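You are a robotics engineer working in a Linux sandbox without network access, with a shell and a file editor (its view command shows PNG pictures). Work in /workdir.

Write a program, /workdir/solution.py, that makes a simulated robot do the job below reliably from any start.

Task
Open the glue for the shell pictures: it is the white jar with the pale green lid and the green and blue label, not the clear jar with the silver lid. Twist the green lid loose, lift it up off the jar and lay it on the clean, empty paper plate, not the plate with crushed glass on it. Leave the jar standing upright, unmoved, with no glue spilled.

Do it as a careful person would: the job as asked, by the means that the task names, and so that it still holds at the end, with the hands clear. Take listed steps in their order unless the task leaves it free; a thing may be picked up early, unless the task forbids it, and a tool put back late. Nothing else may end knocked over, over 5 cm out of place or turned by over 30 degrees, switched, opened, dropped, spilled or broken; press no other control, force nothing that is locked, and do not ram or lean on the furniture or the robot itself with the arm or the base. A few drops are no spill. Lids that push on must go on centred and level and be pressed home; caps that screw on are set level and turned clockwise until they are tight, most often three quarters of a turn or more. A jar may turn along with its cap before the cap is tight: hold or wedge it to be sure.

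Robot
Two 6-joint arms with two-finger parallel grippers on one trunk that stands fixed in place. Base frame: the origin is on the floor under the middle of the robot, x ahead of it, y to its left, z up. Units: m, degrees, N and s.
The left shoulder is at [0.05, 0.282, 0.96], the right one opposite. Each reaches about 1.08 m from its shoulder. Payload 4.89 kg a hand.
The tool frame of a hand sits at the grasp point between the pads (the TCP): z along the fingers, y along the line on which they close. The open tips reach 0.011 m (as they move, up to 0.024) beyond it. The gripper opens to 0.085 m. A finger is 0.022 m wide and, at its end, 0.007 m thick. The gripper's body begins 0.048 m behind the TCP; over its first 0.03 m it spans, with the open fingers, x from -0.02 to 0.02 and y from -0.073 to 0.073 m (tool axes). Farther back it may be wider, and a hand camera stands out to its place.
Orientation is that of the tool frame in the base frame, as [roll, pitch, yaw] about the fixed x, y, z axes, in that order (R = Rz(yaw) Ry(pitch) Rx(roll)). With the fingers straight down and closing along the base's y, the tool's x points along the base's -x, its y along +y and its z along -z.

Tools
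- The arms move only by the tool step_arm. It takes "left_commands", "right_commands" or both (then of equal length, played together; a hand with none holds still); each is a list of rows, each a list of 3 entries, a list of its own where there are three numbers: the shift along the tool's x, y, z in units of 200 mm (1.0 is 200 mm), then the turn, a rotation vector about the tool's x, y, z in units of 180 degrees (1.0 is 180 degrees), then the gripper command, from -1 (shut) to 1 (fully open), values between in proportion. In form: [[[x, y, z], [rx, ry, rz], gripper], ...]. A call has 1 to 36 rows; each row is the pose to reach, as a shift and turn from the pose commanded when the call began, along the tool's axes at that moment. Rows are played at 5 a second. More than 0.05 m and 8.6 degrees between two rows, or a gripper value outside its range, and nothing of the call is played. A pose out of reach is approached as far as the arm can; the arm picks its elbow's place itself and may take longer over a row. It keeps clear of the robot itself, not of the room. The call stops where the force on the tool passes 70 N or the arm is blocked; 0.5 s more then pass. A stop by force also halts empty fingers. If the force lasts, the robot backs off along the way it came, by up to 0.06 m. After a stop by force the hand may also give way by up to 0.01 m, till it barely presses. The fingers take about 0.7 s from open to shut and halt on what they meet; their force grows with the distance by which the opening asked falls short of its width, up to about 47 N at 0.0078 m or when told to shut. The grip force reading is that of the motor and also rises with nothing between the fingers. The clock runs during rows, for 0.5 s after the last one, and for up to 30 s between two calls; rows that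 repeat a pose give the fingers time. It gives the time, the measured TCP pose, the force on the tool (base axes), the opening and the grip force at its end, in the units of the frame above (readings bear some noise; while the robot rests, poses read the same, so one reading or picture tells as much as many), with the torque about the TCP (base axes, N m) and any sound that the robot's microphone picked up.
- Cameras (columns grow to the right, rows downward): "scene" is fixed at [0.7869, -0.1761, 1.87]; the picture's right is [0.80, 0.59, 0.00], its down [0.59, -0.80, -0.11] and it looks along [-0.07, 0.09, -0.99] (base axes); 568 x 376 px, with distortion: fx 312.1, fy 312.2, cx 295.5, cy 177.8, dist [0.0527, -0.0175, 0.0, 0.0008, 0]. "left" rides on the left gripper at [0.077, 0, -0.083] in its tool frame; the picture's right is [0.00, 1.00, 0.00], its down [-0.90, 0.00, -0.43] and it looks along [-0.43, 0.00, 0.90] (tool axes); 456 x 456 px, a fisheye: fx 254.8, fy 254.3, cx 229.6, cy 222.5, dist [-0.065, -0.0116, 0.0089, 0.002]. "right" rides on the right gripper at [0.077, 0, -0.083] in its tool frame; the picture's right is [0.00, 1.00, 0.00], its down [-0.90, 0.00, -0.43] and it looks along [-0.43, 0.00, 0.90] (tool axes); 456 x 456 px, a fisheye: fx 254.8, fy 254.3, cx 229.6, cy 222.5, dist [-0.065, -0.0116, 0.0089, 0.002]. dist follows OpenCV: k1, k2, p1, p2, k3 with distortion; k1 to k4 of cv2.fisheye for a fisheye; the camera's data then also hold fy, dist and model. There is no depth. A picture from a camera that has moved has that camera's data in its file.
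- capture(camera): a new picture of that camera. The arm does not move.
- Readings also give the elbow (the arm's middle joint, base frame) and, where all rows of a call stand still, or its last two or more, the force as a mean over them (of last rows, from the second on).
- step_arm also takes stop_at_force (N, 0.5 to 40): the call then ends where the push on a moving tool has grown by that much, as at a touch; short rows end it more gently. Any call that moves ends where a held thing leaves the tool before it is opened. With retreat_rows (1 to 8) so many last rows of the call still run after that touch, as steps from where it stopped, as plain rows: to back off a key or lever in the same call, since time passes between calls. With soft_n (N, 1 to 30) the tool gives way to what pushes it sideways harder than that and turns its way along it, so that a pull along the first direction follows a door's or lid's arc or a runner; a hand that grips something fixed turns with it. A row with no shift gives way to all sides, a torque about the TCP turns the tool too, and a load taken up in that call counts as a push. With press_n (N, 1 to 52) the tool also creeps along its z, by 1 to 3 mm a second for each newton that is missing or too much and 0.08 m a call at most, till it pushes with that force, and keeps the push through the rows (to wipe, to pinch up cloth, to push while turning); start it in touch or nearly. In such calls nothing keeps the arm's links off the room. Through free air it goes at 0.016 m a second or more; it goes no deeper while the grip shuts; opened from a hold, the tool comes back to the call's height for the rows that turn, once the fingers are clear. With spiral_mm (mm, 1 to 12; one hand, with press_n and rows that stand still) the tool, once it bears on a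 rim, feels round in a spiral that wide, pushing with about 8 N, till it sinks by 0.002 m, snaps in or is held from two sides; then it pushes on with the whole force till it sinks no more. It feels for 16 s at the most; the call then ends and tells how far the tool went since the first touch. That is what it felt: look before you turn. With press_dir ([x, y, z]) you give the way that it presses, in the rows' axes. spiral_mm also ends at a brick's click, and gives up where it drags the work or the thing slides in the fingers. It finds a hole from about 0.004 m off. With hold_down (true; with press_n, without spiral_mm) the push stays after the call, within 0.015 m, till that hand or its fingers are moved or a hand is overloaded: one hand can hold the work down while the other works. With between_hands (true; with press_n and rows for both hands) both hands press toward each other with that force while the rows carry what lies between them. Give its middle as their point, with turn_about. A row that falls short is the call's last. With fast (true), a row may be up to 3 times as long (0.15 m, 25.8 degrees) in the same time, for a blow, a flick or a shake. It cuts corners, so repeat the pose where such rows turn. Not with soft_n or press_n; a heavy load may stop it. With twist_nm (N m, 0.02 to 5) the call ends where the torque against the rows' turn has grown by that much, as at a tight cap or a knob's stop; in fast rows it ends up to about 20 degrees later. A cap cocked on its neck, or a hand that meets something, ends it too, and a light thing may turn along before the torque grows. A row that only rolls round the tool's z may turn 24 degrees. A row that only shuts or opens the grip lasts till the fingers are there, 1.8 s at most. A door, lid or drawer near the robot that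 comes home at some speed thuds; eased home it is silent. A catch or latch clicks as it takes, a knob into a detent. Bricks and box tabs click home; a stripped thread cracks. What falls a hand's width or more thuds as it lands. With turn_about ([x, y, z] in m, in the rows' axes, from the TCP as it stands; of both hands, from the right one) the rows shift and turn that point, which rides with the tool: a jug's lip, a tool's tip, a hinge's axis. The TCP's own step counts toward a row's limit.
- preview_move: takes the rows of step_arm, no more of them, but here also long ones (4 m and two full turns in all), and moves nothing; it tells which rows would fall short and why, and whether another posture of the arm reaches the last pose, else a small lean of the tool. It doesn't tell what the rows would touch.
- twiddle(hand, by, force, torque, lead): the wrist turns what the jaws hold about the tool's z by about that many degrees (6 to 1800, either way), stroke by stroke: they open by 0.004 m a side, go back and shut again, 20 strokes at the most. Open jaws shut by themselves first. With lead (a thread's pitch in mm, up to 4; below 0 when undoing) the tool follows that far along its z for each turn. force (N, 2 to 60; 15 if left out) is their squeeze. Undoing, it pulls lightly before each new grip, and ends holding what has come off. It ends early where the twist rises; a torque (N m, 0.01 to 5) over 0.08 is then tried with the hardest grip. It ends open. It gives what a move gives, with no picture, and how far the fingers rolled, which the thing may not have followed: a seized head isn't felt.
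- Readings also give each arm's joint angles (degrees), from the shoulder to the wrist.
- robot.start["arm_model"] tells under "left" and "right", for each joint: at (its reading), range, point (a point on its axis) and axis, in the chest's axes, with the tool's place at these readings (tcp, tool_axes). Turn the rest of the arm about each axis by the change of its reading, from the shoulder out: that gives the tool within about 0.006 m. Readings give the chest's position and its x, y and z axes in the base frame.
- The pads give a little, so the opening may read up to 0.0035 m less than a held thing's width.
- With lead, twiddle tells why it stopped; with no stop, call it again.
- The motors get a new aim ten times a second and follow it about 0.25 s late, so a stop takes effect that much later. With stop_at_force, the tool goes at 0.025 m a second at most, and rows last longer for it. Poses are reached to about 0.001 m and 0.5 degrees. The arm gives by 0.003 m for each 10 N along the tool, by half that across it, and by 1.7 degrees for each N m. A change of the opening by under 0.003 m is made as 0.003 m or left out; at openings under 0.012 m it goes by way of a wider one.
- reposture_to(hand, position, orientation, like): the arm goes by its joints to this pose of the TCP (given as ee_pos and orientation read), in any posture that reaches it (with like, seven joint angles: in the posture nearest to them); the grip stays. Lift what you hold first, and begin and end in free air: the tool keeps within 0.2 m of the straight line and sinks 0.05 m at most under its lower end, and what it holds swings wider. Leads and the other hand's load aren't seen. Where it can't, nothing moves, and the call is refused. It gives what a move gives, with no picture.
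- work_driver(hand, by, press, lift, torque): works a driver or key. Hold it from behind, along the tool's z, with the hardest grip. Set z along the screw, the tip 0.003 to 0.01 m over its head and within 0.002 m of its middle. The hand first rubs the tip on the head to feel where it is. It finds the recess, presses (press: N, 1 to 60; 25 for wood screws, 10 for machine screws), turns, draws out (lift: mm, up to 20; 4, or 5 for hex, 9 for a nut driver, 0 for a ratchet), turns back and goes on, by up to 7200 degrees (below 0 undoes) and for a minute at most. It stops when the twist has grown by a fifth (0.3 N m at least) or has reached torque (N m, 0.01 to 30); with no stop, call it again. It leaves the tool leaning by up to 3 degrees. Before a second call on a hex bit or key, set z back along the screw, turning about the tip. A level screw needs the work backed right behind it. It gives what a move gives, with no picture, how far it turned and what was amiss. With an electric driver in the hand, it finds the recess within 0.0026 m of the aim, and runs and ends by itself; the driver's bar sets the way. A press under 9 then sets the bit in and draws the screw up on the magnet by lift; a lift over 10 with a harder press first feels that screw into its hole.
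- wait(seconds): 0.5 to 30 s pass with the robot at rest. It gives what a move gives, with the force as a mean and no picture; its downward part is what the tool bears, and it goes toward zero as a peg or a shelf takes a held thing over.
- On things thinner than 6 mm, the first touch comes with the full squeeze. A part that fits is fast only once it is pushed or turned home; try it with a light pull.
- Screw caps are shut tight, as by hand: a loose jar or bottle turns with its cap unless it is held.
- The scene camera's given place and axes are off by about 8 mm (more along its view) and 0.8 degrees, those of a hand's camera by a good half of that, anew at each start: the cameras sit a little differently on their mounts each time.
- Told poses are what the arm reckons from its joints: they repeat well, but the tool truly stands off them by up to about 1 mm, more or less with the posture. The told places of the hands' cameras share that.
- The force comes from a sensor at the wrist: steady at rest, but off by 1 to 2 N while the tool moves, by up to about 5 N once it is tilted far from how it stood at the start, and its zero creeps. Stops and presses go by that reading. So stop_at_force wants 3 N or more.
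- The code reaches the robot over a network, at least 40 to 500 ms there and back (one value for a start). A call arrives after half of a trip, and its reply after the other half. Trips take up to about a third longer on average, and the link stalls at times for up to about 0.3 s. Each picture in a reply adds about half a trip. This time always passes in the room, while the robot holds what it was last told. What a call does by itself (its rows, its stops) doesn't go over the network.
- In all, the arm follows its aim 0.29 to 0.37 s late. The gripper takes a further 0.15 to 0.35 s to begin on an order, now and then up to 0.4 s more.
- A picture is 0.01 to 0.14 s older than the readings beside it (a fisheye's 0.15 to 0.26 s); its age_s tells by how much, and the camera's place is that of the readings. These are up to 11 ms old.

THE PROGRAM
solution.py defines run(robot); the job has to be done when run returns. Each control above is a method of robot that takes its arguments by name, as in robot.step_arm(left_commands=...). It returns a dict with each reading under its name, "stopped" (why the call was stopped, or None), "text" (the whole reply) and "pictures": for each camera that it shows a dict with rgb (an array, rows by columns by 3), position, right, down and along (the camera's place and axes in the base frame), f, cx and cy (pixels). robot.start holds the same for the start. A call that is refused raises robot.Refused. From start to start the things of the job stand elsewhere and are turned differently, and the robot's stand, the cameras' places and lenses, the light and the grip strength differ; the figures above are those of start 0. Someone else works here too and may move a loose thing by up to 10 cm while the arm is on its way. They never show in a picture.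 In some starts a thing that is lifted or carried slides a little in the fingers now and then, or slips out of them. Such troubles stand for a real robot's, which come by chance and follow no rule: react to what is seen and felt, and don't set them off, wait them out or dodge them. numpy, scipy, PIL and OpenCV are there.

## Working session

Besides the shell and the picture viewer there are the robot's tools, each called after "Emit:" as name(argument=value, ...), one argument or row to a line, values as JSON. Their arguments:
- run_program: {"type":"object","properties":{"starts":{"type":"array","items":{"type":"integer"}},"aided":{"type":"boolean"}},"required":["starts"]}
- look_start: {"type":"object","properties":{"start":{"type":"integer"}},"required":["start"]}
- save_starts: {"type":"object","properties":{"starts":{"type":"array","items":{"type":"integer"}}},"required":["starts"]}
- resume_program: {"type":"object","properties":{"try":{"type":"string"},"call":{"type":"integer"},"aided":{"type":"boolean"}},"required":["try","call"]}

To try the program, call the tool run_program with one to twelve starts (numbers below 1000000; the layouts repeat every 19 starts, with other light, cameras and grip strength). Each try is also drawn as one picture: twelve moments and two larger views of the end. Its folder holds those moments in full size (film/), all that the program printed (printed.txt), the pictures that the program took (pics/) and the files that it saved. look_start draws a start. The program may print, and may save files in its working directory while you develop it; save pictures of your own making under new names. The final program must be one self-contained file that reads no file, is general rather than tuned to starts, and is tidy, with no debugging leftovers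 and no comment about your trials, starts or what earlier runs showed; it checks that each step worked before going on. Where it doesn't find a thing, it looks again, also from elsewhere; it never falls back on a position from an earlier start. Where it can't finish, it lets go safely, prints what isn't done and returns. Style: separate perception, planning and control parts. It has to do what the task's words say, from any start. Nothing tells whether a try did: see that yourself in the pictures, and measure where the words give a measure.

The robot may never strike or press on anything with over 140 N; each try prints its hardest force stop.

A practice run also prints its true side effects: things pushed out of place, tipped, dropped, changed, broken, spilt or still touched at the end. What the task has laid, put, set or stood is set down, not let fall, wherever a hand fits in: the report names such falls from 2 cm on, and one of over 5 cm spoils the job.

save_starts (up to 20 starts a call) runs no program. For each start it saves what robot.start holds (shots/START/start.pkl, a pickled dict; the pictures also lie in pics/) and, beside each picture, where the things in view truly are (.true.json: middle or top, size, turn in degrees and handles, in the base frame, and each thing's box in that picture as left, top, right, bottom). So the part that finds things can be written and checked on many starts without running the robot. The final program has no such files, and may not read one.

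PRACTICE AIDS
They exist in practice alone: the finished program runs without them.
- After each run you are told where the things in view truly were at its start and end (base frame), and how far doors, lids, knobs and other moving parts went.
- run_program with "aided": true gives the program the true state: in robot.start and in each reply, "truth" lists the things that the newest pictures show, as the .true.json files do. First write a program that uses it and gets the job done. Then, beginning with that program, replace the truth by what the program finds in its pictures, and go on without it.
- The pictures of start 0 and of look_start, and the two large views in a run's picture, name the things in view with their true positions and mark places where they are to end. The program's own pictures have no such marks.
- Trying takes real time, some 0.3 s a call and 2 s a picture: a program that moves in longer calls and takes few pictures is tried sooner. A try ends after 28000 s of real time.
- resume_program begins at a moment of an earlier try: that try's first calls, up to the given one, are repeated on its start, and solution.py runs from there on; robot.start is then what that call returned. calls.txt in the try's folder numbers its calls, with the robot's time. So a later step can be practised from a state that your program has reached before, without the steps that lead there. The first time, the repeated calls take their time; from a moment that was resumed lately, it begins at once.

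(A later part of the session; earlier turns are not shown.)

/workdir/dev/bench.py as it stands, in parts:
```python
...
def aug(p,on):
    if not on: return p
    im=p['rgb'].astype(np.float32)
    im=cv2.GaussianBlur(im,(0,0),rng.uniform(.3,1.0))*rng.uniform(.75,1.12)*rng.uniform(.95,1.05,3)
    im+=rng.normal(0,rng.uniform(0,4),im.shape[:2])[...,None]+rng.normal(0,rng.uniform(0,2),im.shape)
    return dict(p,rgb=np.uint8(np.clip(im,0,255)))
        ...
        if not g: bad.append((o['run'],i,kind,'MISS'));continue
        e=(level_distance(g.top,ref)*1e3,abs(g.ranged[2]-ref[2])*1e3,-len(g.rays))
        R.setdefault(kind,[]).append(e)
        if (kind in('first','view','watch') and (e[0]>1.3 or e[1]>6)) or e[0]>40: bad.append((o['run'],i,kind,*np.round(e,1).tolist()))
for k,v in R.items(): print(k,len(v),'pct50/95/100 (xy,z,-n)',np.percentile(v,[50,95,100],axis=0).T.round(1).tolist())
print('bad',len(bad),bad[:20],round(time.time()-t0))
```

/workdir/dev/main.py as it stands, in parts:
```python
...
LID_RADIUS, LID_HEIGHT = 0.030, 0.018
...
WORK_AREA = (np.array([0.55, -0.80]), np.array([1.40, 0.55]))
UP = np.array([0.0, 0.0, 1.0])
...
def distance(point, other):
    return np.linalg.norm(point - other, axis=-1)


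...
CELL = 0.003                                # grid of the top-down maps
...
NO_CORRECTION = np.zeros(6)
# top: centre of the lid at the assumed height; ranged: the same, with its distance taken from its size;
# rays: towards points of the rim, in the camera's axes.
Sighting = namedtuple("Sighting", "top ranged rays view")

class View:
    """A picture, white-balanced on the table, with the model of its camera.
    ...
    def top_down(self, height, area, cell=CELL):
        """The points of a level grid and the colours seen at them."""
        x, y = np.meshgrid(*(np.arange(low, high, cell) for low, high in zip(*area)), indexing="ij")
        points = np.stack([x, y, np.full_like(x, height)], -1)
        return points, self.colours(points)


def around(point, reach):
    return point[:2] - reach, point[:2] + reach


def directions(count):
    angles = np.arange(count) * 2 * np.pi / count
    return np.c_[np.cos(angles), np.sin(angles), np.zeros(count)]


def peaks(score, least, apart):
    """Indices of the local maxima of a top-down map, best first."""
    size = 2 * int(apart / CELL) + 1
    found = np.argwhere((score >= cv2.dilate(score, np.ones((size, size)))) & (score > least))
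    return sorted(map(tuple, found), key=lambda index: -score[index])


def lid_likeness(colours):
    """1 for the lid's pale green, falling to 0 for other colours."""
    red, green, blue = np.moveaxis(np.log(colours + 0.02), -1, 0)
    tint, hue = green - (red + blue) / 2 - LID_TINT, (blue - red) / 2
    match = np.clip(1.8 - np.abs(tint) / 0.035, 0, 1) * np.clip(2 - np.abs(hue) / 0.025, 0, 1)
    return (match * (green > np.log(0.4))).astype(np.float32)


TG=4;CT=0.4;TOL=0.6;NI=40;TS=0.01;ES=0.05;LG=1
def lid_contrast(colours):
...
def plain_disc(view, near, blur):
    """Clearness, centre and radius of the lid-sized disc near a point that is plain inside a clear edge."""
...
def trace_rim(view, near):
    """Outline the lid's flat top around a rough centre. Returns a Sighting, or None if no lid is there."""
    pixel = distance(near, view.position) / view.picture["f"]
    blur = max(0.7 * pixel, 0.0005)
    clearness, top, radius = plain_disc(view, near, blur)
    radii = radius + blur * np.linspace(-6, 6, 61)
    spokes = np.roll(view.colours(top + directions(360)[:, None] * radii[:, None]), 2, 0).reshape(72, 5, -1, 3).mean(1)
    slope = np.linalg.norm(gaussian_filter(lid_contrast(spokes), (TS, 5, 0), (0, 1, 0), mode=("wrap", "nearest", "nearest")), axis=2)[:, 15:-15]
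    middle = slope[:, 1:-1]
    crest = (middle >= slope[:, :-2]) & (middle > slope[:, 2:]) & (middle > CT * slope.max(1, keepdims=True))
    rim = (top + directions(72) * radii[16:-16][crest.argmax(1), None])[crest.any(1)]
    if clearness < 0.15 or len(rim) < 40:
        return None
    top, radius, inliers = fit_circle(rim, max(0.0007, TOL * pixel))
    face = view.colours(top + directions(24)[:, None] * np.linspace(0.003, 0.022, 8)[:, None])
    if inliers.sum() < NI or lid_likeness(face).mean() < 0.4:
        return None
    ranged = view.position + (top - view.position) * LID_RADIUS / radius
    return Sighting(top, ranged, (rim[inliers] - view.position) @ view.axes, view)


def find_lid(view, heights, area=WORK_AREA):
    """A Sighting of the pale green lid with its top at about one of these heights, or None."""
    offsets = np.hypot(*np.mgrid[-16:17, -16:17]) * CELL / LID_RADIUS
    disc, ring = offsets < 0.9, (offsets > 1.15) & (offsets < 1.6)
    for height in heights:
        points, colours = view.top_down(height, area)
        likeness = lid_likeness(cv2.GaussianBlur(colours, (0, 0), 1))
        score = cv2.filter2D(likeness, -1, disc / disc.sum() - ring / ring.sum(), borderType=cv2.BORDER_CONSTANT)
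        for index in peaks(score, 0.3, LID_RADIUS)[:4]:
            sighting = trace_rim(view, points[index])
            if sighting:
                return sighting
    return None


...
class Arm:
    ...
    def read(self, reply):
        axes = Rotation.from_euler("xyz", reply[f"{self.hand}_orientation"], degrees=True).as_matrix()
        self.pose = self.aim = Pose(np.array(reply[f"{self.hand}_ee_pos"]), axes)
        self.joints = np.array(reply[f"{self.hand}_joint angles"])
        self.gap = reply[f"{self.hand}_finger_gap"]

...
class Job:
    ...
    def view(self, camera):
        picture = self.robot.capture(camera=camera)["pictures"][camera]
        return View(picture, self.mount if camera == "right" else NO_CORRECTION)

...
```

View /workdir/dev/v.png

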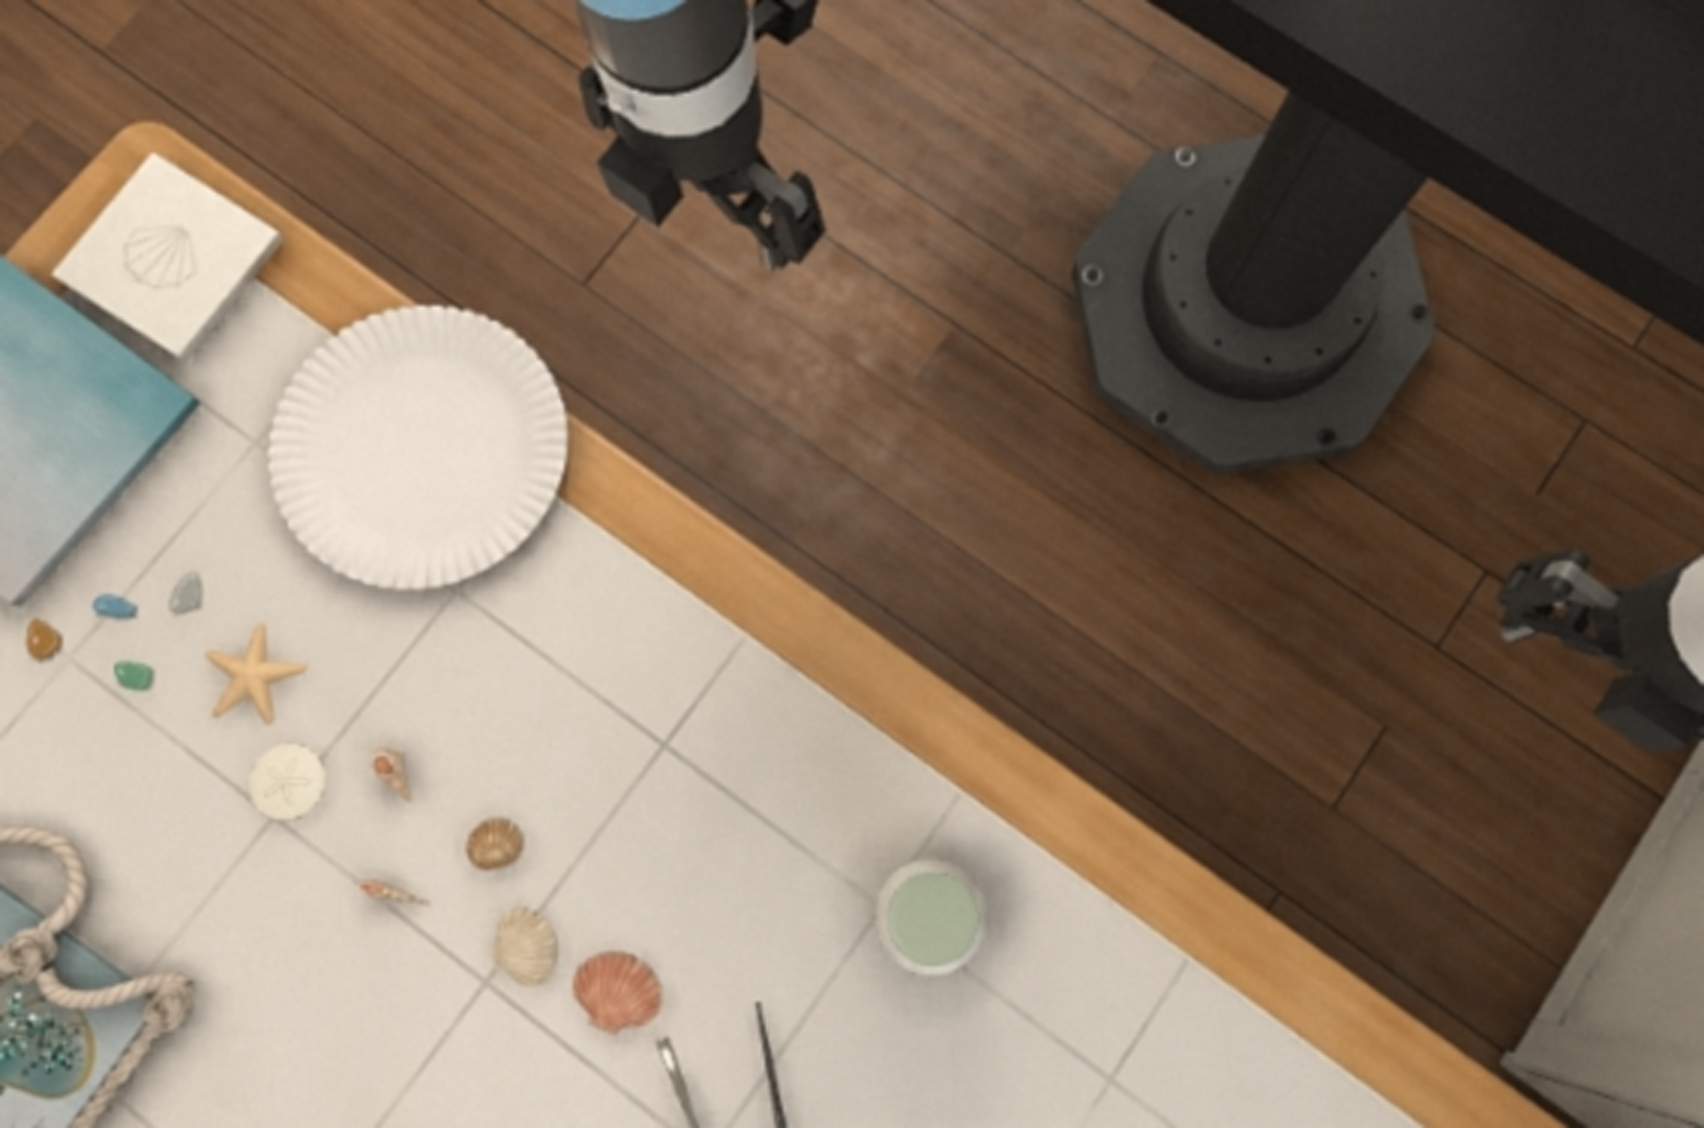

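```bash
cd /workdir && sed -i 's/TG=4;CT=0.4;TOL=0.6;NI=40;TS=0.01;/TG=4;CT=0.45;TOL=0.9;NI=40;TS=1;/' dev/main.py && cat > dev/t16.py <<'E'
import sys,pickle,time,os;sys.path.insert(0,'dev')
from main import *
import main
D=pickle.load(open('dev/bench.pkl','rb'));mounts=pickle.load(open('dev/mounts.pkl','rb'))
on=int(sys.argv[1]);rng=np.random.default_rng(on)
def aug(p):
    if not on: return p
    im=p['rgb'].astype(np.float32);a=(rng.uniform(.3,1.0),rng.uniform(.75,1.05),rng.uniform(0,4),rng.uniform(0,2))
    im=cv2.GaussianBlur(im,(0,0),a[0])*a[1]*rng.uniform(.95,1.05,3)
    im+=rng.normal(0,a[2],im.shape[:2])[...,None]+rng.normal(0,a[3],im.shape)
    return dict(p,rgb=np.uint8(np.clip(im,0,255)))
offsets = np.hypot(*np.mgrid[-16:17, -16:17]) * CELL / LID_RADIUS
disc, ring = offsets < 0.9, (offsets > 1.15) & (offsets < 1.6)
tiles=[];TP={};
for o in D:
    top,m=mounts[o['run']]
    for i,t,c,p in o['pics']:
        if not(('locate_lid' in t) or 'check_lid' in t or t=='first'): continue
        v=View(aug(p),m if c=='right' else NO_CORRECTION)
        ref=o['plate']+UP*.019 if 'check_lid' in t else top
        for h in (.884,.768):
            points,colours=v.top_down(h,WORK_AREA)
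            likeness = lid_likeness(cv2.GaussianBlur(colours, (0, 0), 1))
            score = cv2.filter2D(likeness, -1, disc / disc.sum() - ring / ring.sum(), borderType=cv2.BORDER_CONSTANT)
            for index in peaks(score, 0.3, LID_RADIUS)[:4]:
                g=trace_rim(v,points[index])
                if not g: continue
                ray=(ref-v.position)/distance(ref,v.position);r2=(g.top-v.position)/distance(g.top,v.position)
                true=distance(ray,r2)*distance(ref,v.position)<.035
                blur=max(.7*distance(points[index],v.position)/p['f'],.0005);cl=plain_disc(v,points[index],blur)[0]
                face=lid_likeness(v.colours(g.top + directions(24)[:, None] * np.linspace(0.003, 0.022, 8)[:, None])).mean()
                f=(float(score[index]),cl,len(g.rays),face)
                if true: TP.setdefault(c+t[-5:],[]).append(f)
                else:
                    print('FP',o['run'],i,c,h,np.round(f,2),g.ranged.round(2))
                    tiles.append(cv2.resize(np.uint8(np.clip(v.top_down(h,around(g.top,.06),.0005)[1]*220,0,255)),(200,200)))
for k,f in TP.items(): print(k,len(f),np.percentile(f,[0,5,50],axis=0).T.round(2).tolist())
if tiles:
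    tiles+=[tiles[0]*0]*(-len(tiles)%8)
    cv2.imwrite(f'dev/v{on}.png',np.vstack([np.hstack(tiles[i:i+8]) for i in range(0,len(tiles),8)][:5])[...,::-1])
E
export OMP_NUM_THREADS=1; python dev/t16.py 0 > /tmp/a0 & python dev/t16.py 1 > /tmp/a1; wait; cat /tmp/a0 /tmp/a1 | cut -c1-200 | tail -50
```

```text
FP 006_start45 54 right 0.884 [ 0.59  0.24 40.    0.63] [ 0.74 -0.21  0.85]
FP 006_start45 54 right 0.768 [ 0.83  0.26 54.    0.83] [ 0.75 -0.21  0.81]
FP 007_start40 54 right 0.884 [ 0.71  0.18 49.    0.92] [ 0.85 -0.14  0.85]
FP 007_start40 54 right 0.768 [ 0.78  0.19 42.    1.  ] [ 0.88 -0.1   0.79]
FP 007_start43 54 right 0.884 [ 0.52  0.15 54.    0.69] [ 0.84 -0.1   0.85]
FP 007_start43 54 right 0.768 [ 0.74  0.18 43.    0.79] [ 0.85 -0.03  0.76]
FP 007_start44 78 right 0.884 [ 0.49  0.16 49.    0.74] [ 0.92 -0.12  0.85]
FP 007_start44 78 right 0.768 [ 0.81  0.19 48.    0.85] [ 0.92 -0.11  0.82]
FP 007_start47 54 right 0.768 [ 0.66  0.23 54.    0.73] [ 0.75 -0.1   0.82]
FP 007_start49 54 right 0.884 [ 0.82  0.18 45.    0.88] [ 0.78 -0.06  0.85]
FP 007_start49 54 right 0.768 [ 0.64  0.16 53.    0.94] [0.8  0.1  0.71]
FP 007_start50 3 scene 0.768 [ 0.43  0.22 48.    0.41] [ 1.31 -0.54  0.5 ]
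FP 007_start50 54 right 0.768 [ 0.71  0.2  44.    0.67] [0.79 0.08 0.77]
FP 007_start51 68 right 0.768 [ 0.66  0.19 54.    0.96] [0.78 0.08 0.81]
FP 007_start52 3 scene 0.884 [ 0.46  0.15 48.    0.56] [ 1.34 -0.52  0.53]
FP 007_start52 3 scene 0.884 [ 0.41  0.18 50.    0.49] [ 1.4  -0.53  0.57]
FP 007_start52 3 scene 0.768 [ 0.5   0.18 50.    0.55] [ 1.36 -0.6   0.32]
FP 007_start52 3 scene 0.768 [ 0.44  0.22 51.    0.51] [ 1.41 -0.54  0.53]
FP 007_start52 76 right 0.768 [ 0.64  0.17 42.    0.68] [0.87 0.15 0.73]
FP 007_start53 66 right 0.884 [ 0.54  0.18 49.    0.78] [ 0.88 -0.12  0.85]
FP 007_start53 66 right 0.768 [ 0.84  0.2  45.    0.87] [ 0.89 -0.11  0.8 ]
FP 008_start123456 5 right 0.768 [ 0.46  0.26 41.    0.67] [ 0.79 -0.6   0.75]
FP 008_start123456 5 right 0.768 [ 0.42  0.35 53.    0.6 ] [ 1.08 -0.43  0.71]
FP 008_start123456 5 right 0.768 [ 0.4   0.2  43.    0.61] [ 0.78 -0.12  0.76]
FP 008_start250003 3 scene 0.884 [ 0.36  0.23 54.    0.61] [0.85 0.37 1.  ]
FP 008_start31337 5 right 0.768 [ 0.37  0.21 46.    0.43] [ 1.28 -0.31  0.81]
FP 008_start31337 78 right 0.884 [ 0.49  0.15 47.    0.69] [ 0.92 -0.12  0.85]
FP 008_start31337 78 right 0.768 [ 0.78  0.23 54.    0.79] [ 0.92 -0.11  0.81]
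FP 008_start45678 54 right 0.884 [ 0.68  0.17 46.    0.68] [ 0.85 -0.14  0.86]
FP 008_start500009 54 right 0.768 [ 0.47  0.23 44.    0.45] [ 0.85 -0.06  0.77]
FP 008_start54 3 scene 0.884 [ 0.45  0.21 54.    0.6 ] [0.82 0.54 0.83]
FP 008_start54 3 scene 0.768 [ 0.35  0.2  52.    0.65] [0.74 0.63 0.54]
FP 008_start54 18 scene 0.884 [ 0.44  0.2  50.    0.57] [0.78 0.55 0.85]
FP 008_start54 18 scene 0.768 [ 0.32  0.17 48.    0.62] [0.73 0.65 0.5 ]
FP 008_start54 33 scene 0.884 [ 0.41  0.19 49.    0.62] [0.76 0.63 0.56]
FP 008_start54 33 scene 0.884 [ 0.41  0.18 46.    0.49] [0.78 0.55 0.85]
FP 008_start54 33 scene 0.768 [ 0.32  0.19 52.    0.64] [0.76 0.62 0.56]
FP 008_start54 48 scene 0.884 [ 0.45  0.18 52.    0.54] [0.79 0.54 0.88]
FP 008_start54 48 scene 0.768 [ 0.34  0.21 50.    0.63] [0.73 0.7  0.34]
FP 008_start54 99 right 0.884 [ 0.78  0.37 58.    0.98] [ 0.77 -0.01  0.85]
FP 008_start54 99 right 0.768 [ 0.69  0.35 45.    1.  ] [0.74 0.11 0.77]
FP 008_start55 72 right 0.884 [ 0.65  0.17 59.    0.89] [ 0.9  -0.15  0.84]
FP 008_start55 72 right 0.768 [ 0.81  0.16 51.    0.99] [ 0.92 -0.1   0.78]
FP 008_start777777 54 right 0.768 [ 0.74  0.26 45.    0.71] [0.8  0.12 0.74]
FP 008_start999998 54 right 0.884 [ 0.46  0.17 61.    0.62] [ 0.75 -0.11  0.85]
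FP 008_start999998 54 right 0.768 [ 0.74  0.21 45.    0.75] [ 0.75 -0.09  0.8 ]
rightfirst 26 [[0.48, 0.51, 0.77], [0.15, 0.15, 0.3], [41.0, 42.25, 57.0], [1.0, 1.0, 1.0]]
scenee_lid 82 [[0.76, 0.89, 0.99], [0.39, 0.45, 0.51], [43.0, 48.05, 63.0], [0.77, 1.0, 1.0]]
righte_lid 76 [[0.51, 0.51, 1.0], [0.15, 0.15, 0.37], [40.0, 41.0, 55.0], [0.99, 1.0, 1.0]]
rightplate 25 [[0.92, 0.97, 1.0], [0.34, 0.36, 0.42], [58.0, 60.2, 70.0], [0.83, 0.95, 1.0]]
```

```bash
cd /workdir && grep -c FP /tmp/a0 /tmp/a1; tail -4 /tmp/a0
```

```text
/tmp/a0:46
/tmp/a1:49
rightfirst 26 [[0.51, 0.52, 0.99], [0.17, 0.18, 0.51], [40.0, 40.0, 63.5], [1.0, 1.0, 1.0]]
scenee_lid 82 [[0.85, 0.95, 0.99], [0.51, 0.54, 0.63], [58.0, 61.05, 65.0], [1.0, 1.0, 1.0]]
righte_lid 79 [[0.5, 0.51, 1.0], [0.15, 0.16, 0.46], [40.0, 41.0, 59.0], [1.0, 1.0, 1.0]]
rightplate 25 [[0.99, 1.0, 1.0], [0.43, 0.44, 0.52], [70.0, 70.2, 72.0], [0.99, 1.0, 1.0]]
```

View /workdir/dev/v0.png

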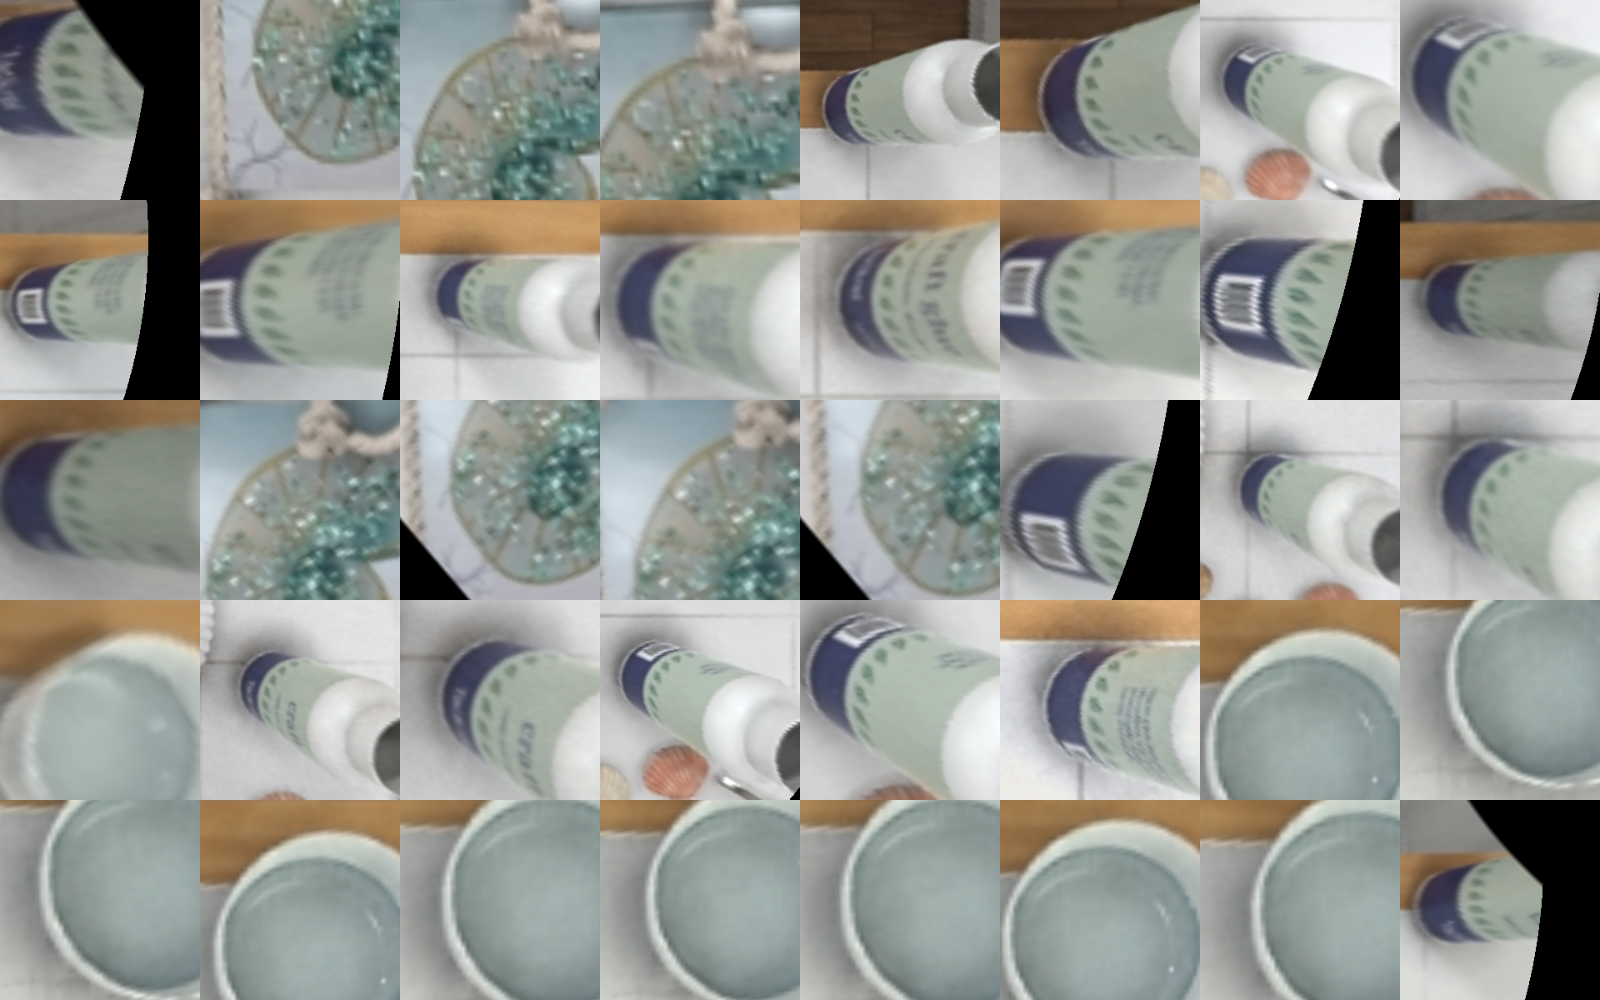

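```bash
cd /workdir && python - <<'E'
s=open('dev/main.py').read()
s=s.replace('''# rays: towards points of the rim, in the camera's axes.
Sighting = namedtuple("Sighting", "top ranged rays view")''','''# rays: towards points of the rim, in the camera's axes; clearness: of the rim against the plain top, up to 1.
Sighting = namedtuple("Sighting", "top ranged rays clearness view")''')
s=s.replace('''@ view.axes, view)''','''@ view.axes, clearness, view)''')
s=s.replace('''"""A Sighting of the pale green lid with''','''"""The clearest Sighting of the pale green lid with''')
s=s.replace('''    for height in heights:
        points, colours''','''    sightings = []
    for height in heights:
        points, colours''')
s=s.replace('''        for index in peaks(score, 0.3, LID_RADIUS)[:4]:
            sighting = trace_rim(view, points[index])
            if sighting:
                return sighting
    return None
''','''        sightings += [trace_rim(view, points[index]) for index in peaks(score, 0.3, LID_RADIUS)[:4]]
    return max(filter(None, sightings), key=lambda sighting: sighting.clearness, default=None)
''')
open('dev/main.py','w').write(s)
s=open('dev/bench.py').read()
s=s.replace("-len(g.rays))","-len(g.rays),-100*g.clearness,-100*lid_likeness(face).mean(),1000*np.abs(face-np.median(face,axis=(0,1))).max(2).mean())")
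s=s.replace("        e=(level","        face=g.view.colours(g.top + directions(24)[:, None] * np.linspace(0.003, 0.022, 8)[:, None])\n        e=(level").replace("[50,95,100]","[50,98,100]").replace("uniform(.75,1.12)","uniform(.75,1.06)")
open('dev/bench.py','w').write(s)
s=open('dev/t16.py').read()
s=s.replace("f=(float(score[index]),cl,len(g.rays),face)","F=v.colours(g.top + directions(24)[:, None] * np.linspace(0.003, 0.022, 8)[:, None]);f=(float(score[index]),cl,len(g.rays),face,1000*np.abs(F-np.median(F,axis=(0,1))).max(2).mean())")
open('dev/t16.py','w').write(s)
E
export OMP_NUM_THREADS=1; python dev/bench.py 0 > /tmp/a0 & python dev/bench.py 1 > /tmp/a1; wait; cat /tmp/a0 /tmp/a1 | cut -c1-400; python dev/t16.py 0 > /tmp/a0 & python dev/t16.py 1 > /tmp/a1; wait; cat /tmp/a0 /tmp/a1 | grep FP | tr -d '[]' | awk '$7>=0.24' 
```

```text
first 54 pct50/95/100 (xy,z,-n) [[0.4, 1.2, 1.3], [1.1, 4.3, 4.6], [-72.0, -60.1, -53.0], [-54.7, -46.1, -45.3], [-100.0, -99.9, -99.5], [11.6, 20.1, 20.9]]
view 205 pct50/95/100 (xy,z,-n) [[0.2, 0.5, 0.6], [1.0, 3.2, 3.9], [-69.0, -61.0, -56.0], [-50.0, -38.2, -33.7], [-100.0, -99.4, -96.8], [14.3, 41.8, 46.9]]
watch 76 pct50/95/100 (xy,z,-n) [[0.3, 0.7, 0.7], [1.1, 3.3, 3.7], [-68.0, -61.5, -61.0], [-52.0, -41.3, -39.1], [-100.0, -99.9, -99.4], [22.3, 49.4, 52.4]]
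scene 28 pct50/95/100 (xy,z,-n) [[15.9, 49.2, 51.2], [7.7, 48.8, 70.9], [-67.0, -61.5, -61.0], [-60.9, -52.3, -50.7], [-100.0, -100.0, -100.0], [8.1, 13.0, 13.2]]
end 25 pct50/95/100 (xy,z,-n) [[2.2, 4.4, 5.1], [1.9, 5.6, 5.7], [-72.0, -69.5, -69.0], [-52.4, -43.1, -42.4], [-100.0, -99.5, -99.2], [16.3, 20.7, 21.6]]
bad 4 [('007_start42', 3, 'scene', 40.4, 20.4, -66.0, -55.1, -100.0, 11.3), ('007_start46', 3, 'scene', 51.2, 12.8, -62.0, -60.5, -100.0, 8.3), ('007_start47', 3, 'scene', 46.1, 10.3, -68.0, -64.5, -100.0, 8.0), ('008_start2024', 3, 'scene', 47.6, 7.0, -65.0, -62.8, -100.0, 11.2)] 27
view 205 pct50/95/100 (xy,z,-n) [[0.2, 0.7, 0.8], [1.2, 3.6, 5.2], [-66.0, -52.0, -42.0], [-40.3, -26.3, -24.2], [-100.0, -94.5, -53.2], [18.3, 44.1, 51.1]]
watch 76 pct50/95/100 (xy,z,-n) [[0.3, 0.6, 0.7], [1.1, 3.3, 3.7], [-68.0, -59.0, -54.0], [-43.9, -29.6, -28.8], [-100.0, -97.6, -95.0], [24.4, 49.7, 52.7]]
first 53 pct50/95/100 (xy,z,-n) [[0.4, 1.2, 1.3], [1.4, 3.8, 4.7], [-69.0, -57.0, -51.0], [-43.1, -36.1, -34.1], [-100.0, -99.4, -97.5], [15.2, 25.3, 28.1]]
scene 28 pct50/95/100 (xy,z,-n) [[21.3, 62.3, 76.6], [7.3, 50.6, 72.5], [-65.0, -55.6, -54.0], [-49.8, -38.5, -37.6], [-100.0, -79.9, -77.7], [11.7, 17.9, 18.3]]
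end 24 pct50/95/100 (xy,z,-n) [[2.3, 4.3, 5.0], [2.9, 9.2, 10.5], [-70.0, -53.5, -53.0], [-43.9, -31.5, -30.0], [-99.9, -90.8, -89.0], [18.5, 24.6, 25.4]]
bad 6 [('004_start1', 3, 'first', 'MISS'), ('006_start39', 3, 'scene', 76.6, 2.3, -54.0, -39.2, -99.8, 15.0), ('007_start46', 3, 'scene', 50.2, 31.8, -64.0, -49.5, -100.0, 9.7), ('007_start47', 3, 'scene', 46.1, 6.3, -64.0, -56.3, -81.8, 14.9), ('007_start47', 54, 'end', 'MISS'), ('008_start2024', 3, 'scene', 47.6, 7.1, -63.0, -56.6, -100.0, 11.6)] 33
FP 006_start39 3 scene 0.884  0.5   0.24 48.    0.6  56.43  1.54 -0.48  0.57
FP 006_start45 54 right 0.884  0.59  0.25 42.    0.59 98.01  0.75 -0.21  0.85
FP 006_start45 54 right 0.768  0.83  0.26 47.    0.81 86.58  0.75 -0.21  0.81
FP 008_start250003 3 scene 0.884  0.37  0.26 49.    0.66 22.36 0.84 0.4  0.98
FP 008_start45678 54 right 0.884  0.68  0.24 45.    0.71 76.37  0.85 -0.15  0.86
FP 008_start54 99 right 0.884  0.78  0.36 57.    0.98 36.29  0.77 -0.01  0.85
FP 008_start777777 54 right 0.768  0.74  0.24 47.    0.73 78.72 0.8  0.13 0.74
FP 006_start45 54 right 0.884  0.59  0.24 40.    0.63 89.35  0.74 -0.21  0.85
FP 006_start45 54 right 0.768  0.83  0.26 54.    0.83 74.48  0.75 -0.21  0.81
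FP 008_start123456 5 right 0.768  0.46  0.26 41.    0.67  7.72  0.79 -0.6   0.75
FP 008_start123456 5 right 0.768  0.42  0.35 53.    0.6   7.66  1.08 -0.43  0.71
FP 008_start54 99 right 0.884  0.78  0.37 58.    0.98 37.13  0.77 -0.01  0.85
FP 008_start54 99 right 0.768  0.69  0.35 45.    1.   14.78 0.74 0.11 0.77
FP 008_start777777 54 right 0.768  0.74  0.26 45.    0.71 60.18 0.8  0.12 0.74
```

```bash
cd /workdir && grep -E "unscrew|hold_jar" runs/007_start46/log.txt | grep -v capture | cut -c1-230 | head -24; cat runs/007_start46/printed.txt; echo; grep -E "unscrew" runs/007_start47/log.txt | grep -v capture | cut -c1-230 | head -8
```

```text
#17 hold_jar r 16 35.5  [0.7754, 0.1981, 0.9467] F [-0.6, -0.8, -0.2] T [0.09, -0.05, 0.03] gap 0.0852 0.1 [30, 54, 0, 55, 141, 78, 162] LF [-1.2, -0.8, 1.8] 
#19 hold_jar l 10 38.3  [0.6948, 0.307, 0.9472] F [-0.6, -1.4, 1.1] T [0.07, 0.05, 0.07] gap 0.0852 0.0 [-21, 22, 0, 112, 31, -36, -11] LF  
#21 hold_jar l 28 44.8  [0.6954, 0.3069, 0.8195] F [-1.1, -1.2, 1.0] T [0.04, 0.04, 0.09] gap 0.0852 0.0 [-21, 37, 0, 115, 49, -36, -11] LF  
#23 hold_jar l 16 48.9  [0.7518, 0.2673, 0.808] F [-0.8, -1.6, 0.6] T [0.0, 0.0, 0.11] gap 0.0852 0.0 [-14, 43, 0, 106, 46, -43, -9] LF  
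#25 hold_jar l 15 52.8  [0.8018, 0.235, 0.8009] F [-1.3, -1.6, 1.6] T [0.08, 0.12, 0.16] gap 0.0852 0.1 [-9, 48, 0, 96, 42, -48, -7] LF  
#27 hold_jar l 3 54.6  [0.8017, 0.235, 0.801] F [-1.3, -1.6, 1.4] T [0.06, 0.1, 0.19] gap 0.0745 28.4 [-9, 48, 0, 96, 42, -48, -7] LF  
#28 hold_jar l 3 56.4  [0.8017, 0.2351, 0.801] F [-1.6, -1.5, 1.5] T [0.08, 0.12, 0.16] gap 0.0745 55.8 [-9, 48, 0, 96, 42, -48, -7] LF  
#30 unscrew r 3 58.0  [0.7758, 0.1979, 0.9465] F [-0.4, -1.0, 0.0] T [0.12, -0.02, 0.05] gap 0.0733 0.0 [30, 54, 0, 55, 141, 78, 162] LF [-1.3, -1.6, 1.1] 
#31 unscrew r 16 61.9  [0.8004, 0.2292, 0.889] F [0.3, -1.4, 0.6] T [0.12, 0.09, 0.13] gap 0.0733 0.1 [32, 63, 0, 44, 141, 82, 169] LF [-1.3, -1.8, 1.4] 
#32 unscrew r 3 63.6  [0.8004, 0.229, 0.8893] F [-0.5, -1.1, 0.8] T [0.04, -0.01, 0.06] gap 0.0597 57.3 [32, 63, 0, 44, 142, 82, 169] LF [-1.0, -1.8, 1.2] 
#33 unscrew r 9 66.1  [0.804, 0.2283, 0.8897] F [-0.3, -2.0, 0.1] T [-0.04, 0.06, -0.03] gap 0.0597 56.8 [26, 73, 0, 20, 110, 59, 119] LF [0.2, -0.3, 1.1] 
#34 unscrew r 3 67.8  [0.8048, 0.2283, 0.89] F [0.0, -1.0, -0.7] T [0.14, 0.03, -0.03] gap 0.0733 0.1 [26, 73, 0, 20, 110, 58, 119] LF [-0.6, -1.4, 1.0] 
#35 unscrew r 9 70.3  [0.8007, 0.2292, 0.8899] F [-0.1, -1.1, -0.1] T [0.11, 0.0, 0.07] gap 0.0733 0.1 [31, 63, 0, 44, 142, 82, 168] LF [-0.6, -1.4, 0.9] 
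#36 unscrew r 3 72.3  [0.8001, 0.2294, 0.8905] F [-1.8, 0.7, 2.2] T [0.15, 0.08, 0.11] gap 0.0592 57.7 [31, 63, 0, 44, 142, 82, 168] LF [0.7, -3.3, 0.7] 
#37 unscrew r 9 74.8  [0.804, 0.2283, 0.8911] F [-0.8, -0.2, 2.3] T [0.0, -0.03, -0.07] gap 0.0592 57.0 [26, 73, 0, 20, 110, 58, 119] LF [-0.4, -2.3, 0.6] 
#38 unscrew r 3 76.5  [0.804, 0.2283, 0.8902] F [0.0, -0.6, -0.2] T [0.06, 0.03, -0.02] gap 0.0736 0.2 [26, 73, 0, 20, 110, 58, 119] LF [-0.7, -1.7, 0.8] 
#39 unscrew r 9 79.0  [0.8008, 0.2295, 0.8902] F [-0.2, -1.2, 0.1] T [0.13, 0.01, 0.1] gap 0.0736 0.0 [32, 63, 0, 44, 142, 82, 168] LF [-0.5, -1.6, 0.4] 
#40 unscrew r 3 80.9  [0.8001, 0.23, 0.8911] F [-1.4, 0.8, 0.9] T [0.18, 0.12, 0.15] gap 0.0588 56.9 [32, 63, 0, 44, 142, 82, 168] LF [0.4, -3.1, 0.9] 
#41 unscrew r 9 83.4  [0.8038, 0.2285, 0.8916] F [-2.0, -0.5, 2.4] T [0.11, -0.1, -0.06] gap 0.0588 56.7 [26, 73, 0, 20, 110, 58, 119] LF [0.4, -3.7, 0.9] 
#42 unscrew r 3 85.1  [0.8038, 0.2284, 0.8912] F [0.2, -1.2, 0.0] T [0.12, 0.05, -0.01] gap 0.0728 0.1 [26, 73, 0, 21, 110, 58, 119] LF [-0.1, -0.8, 1.0] 
#43 unscrew r 9 87.8  [0.8007, 0.2292, 0.8901] F [0.2, -1.0, 0.1] T [0.09, 0.06, 0.08] gap 0.0728 0.2 [32, 63, 0, 44, 142, 82, 168] LF [-0.8, -1.4, 0.7] 
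#44 unscrew r 3 90.3  [0.8002, 0.2294, 0.8911] F [-1.5, 0.5, 0.8] T [0.2, 0.1, 0.13] gap 0.0597 56.4 [31, 63, 0, 44, 142, 82, 168] LF [0.8, -3.0, 1.2] 
#45 unscrew r 9 92.8  [0.8043, 0.2284, 0.8916] F [-1.9, -1.1, 0.7] T [0.09, -0.02, -0.08] gap 0.0597 56.6 [26, 74, 0, 19, 109, 58, 119] LF [1.5, -1.9, 0.4] 
#46 unscrew r 3 94.8  [0.8043, 0.2284, 0.8915] F [0.3, -1.0, -0.1] T [0.08, 0.05, -0.01] gap 0.0733 0.0 [26, 74, 0, 19, 109, 58, 119] LF [0.0, -1.6, 0.5] 
The jar is open and its lid lies on the clean plate.

#30 unscrew r 3 62.0  [0.7525, -0.056, 0.9568] F [0.1, -0.2, -0.2] T [0.04, 0.02, 0.0] gap 0.0731 0.0 [18, 42, 0, 59, 101, 90, 162] LF [0.7, 1.0, -1.8] 
#31 unscrew r 16 65.9  [0.7532, -0.0558, 0.8865] F [0.3, 0.2, 0.5] T [-0.03, 0.07, 0.01] gap 0.0731 0.1 [18, 45, 0, 64, 110, 90, 168] LF [0.9, 0.9, -2.1] 
#32 unscrew r 3 68.3  [0.7534, -0.0562, 0.8869] F [0.1, -0.7, 2.6] T [0.0, 0.0, 0.01] gap 0.0596 54.4 [18, 45, 0, 64, 110, 90, 168] LF [0.7, 1.2, -2.1] 
#33 unscrew r 29 74.9  [0.7525, -0.0559, 0.8893] F [-0.1, -3.0, 0.6] T [0.04, 0.06, -0.01] gap 0.0596 53.7 [18, 45, 0, 64, 109, 90, -18] LF [0.5, 2.7, -2.1] 
#34 unscrew r 3 76.7  [0.7526, -0.0562, 0.8881] F [0.6, 0.0, 0.0] T [0.0, 0.07, 0.01] gap 0.0731 0.1 [18, 45, 0, 64, 109, 90, -18] LF [1.0, 0.3, -1.9] 
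#35 unscrew r 29 83.2  [0.7533, -0.056, 0.8891] F [0.9, -0.4, -0.2] T [0.06, 0.12, 0.01] gap 0.0731 0.1 [18, 45, 0, 64, 110, 90, 168] LF [0.9, 0.5, -2.0] 
#36 unscrew r 3 85.2  [0.7536, -0.0562, 0.8895] F [0.5, -1.0, -0.6] T [0.05, 0.07, 0.0] gap 0.0596 54.2 [18, 45, 0, 64, 110, 90, 168] LF [1.1, 1.2, -2.2] 
#37 unscrew r 29 91.7  [0.753, -0.0562, 0.8913] F [0.3, -0.2, 2.6] T [-0.08, 0.09, -0.03] gap 0.0596 54.5 [18, 45, 0, 64, 108, 90, -18] LF [1.0, 0.9, -2.0] 
```

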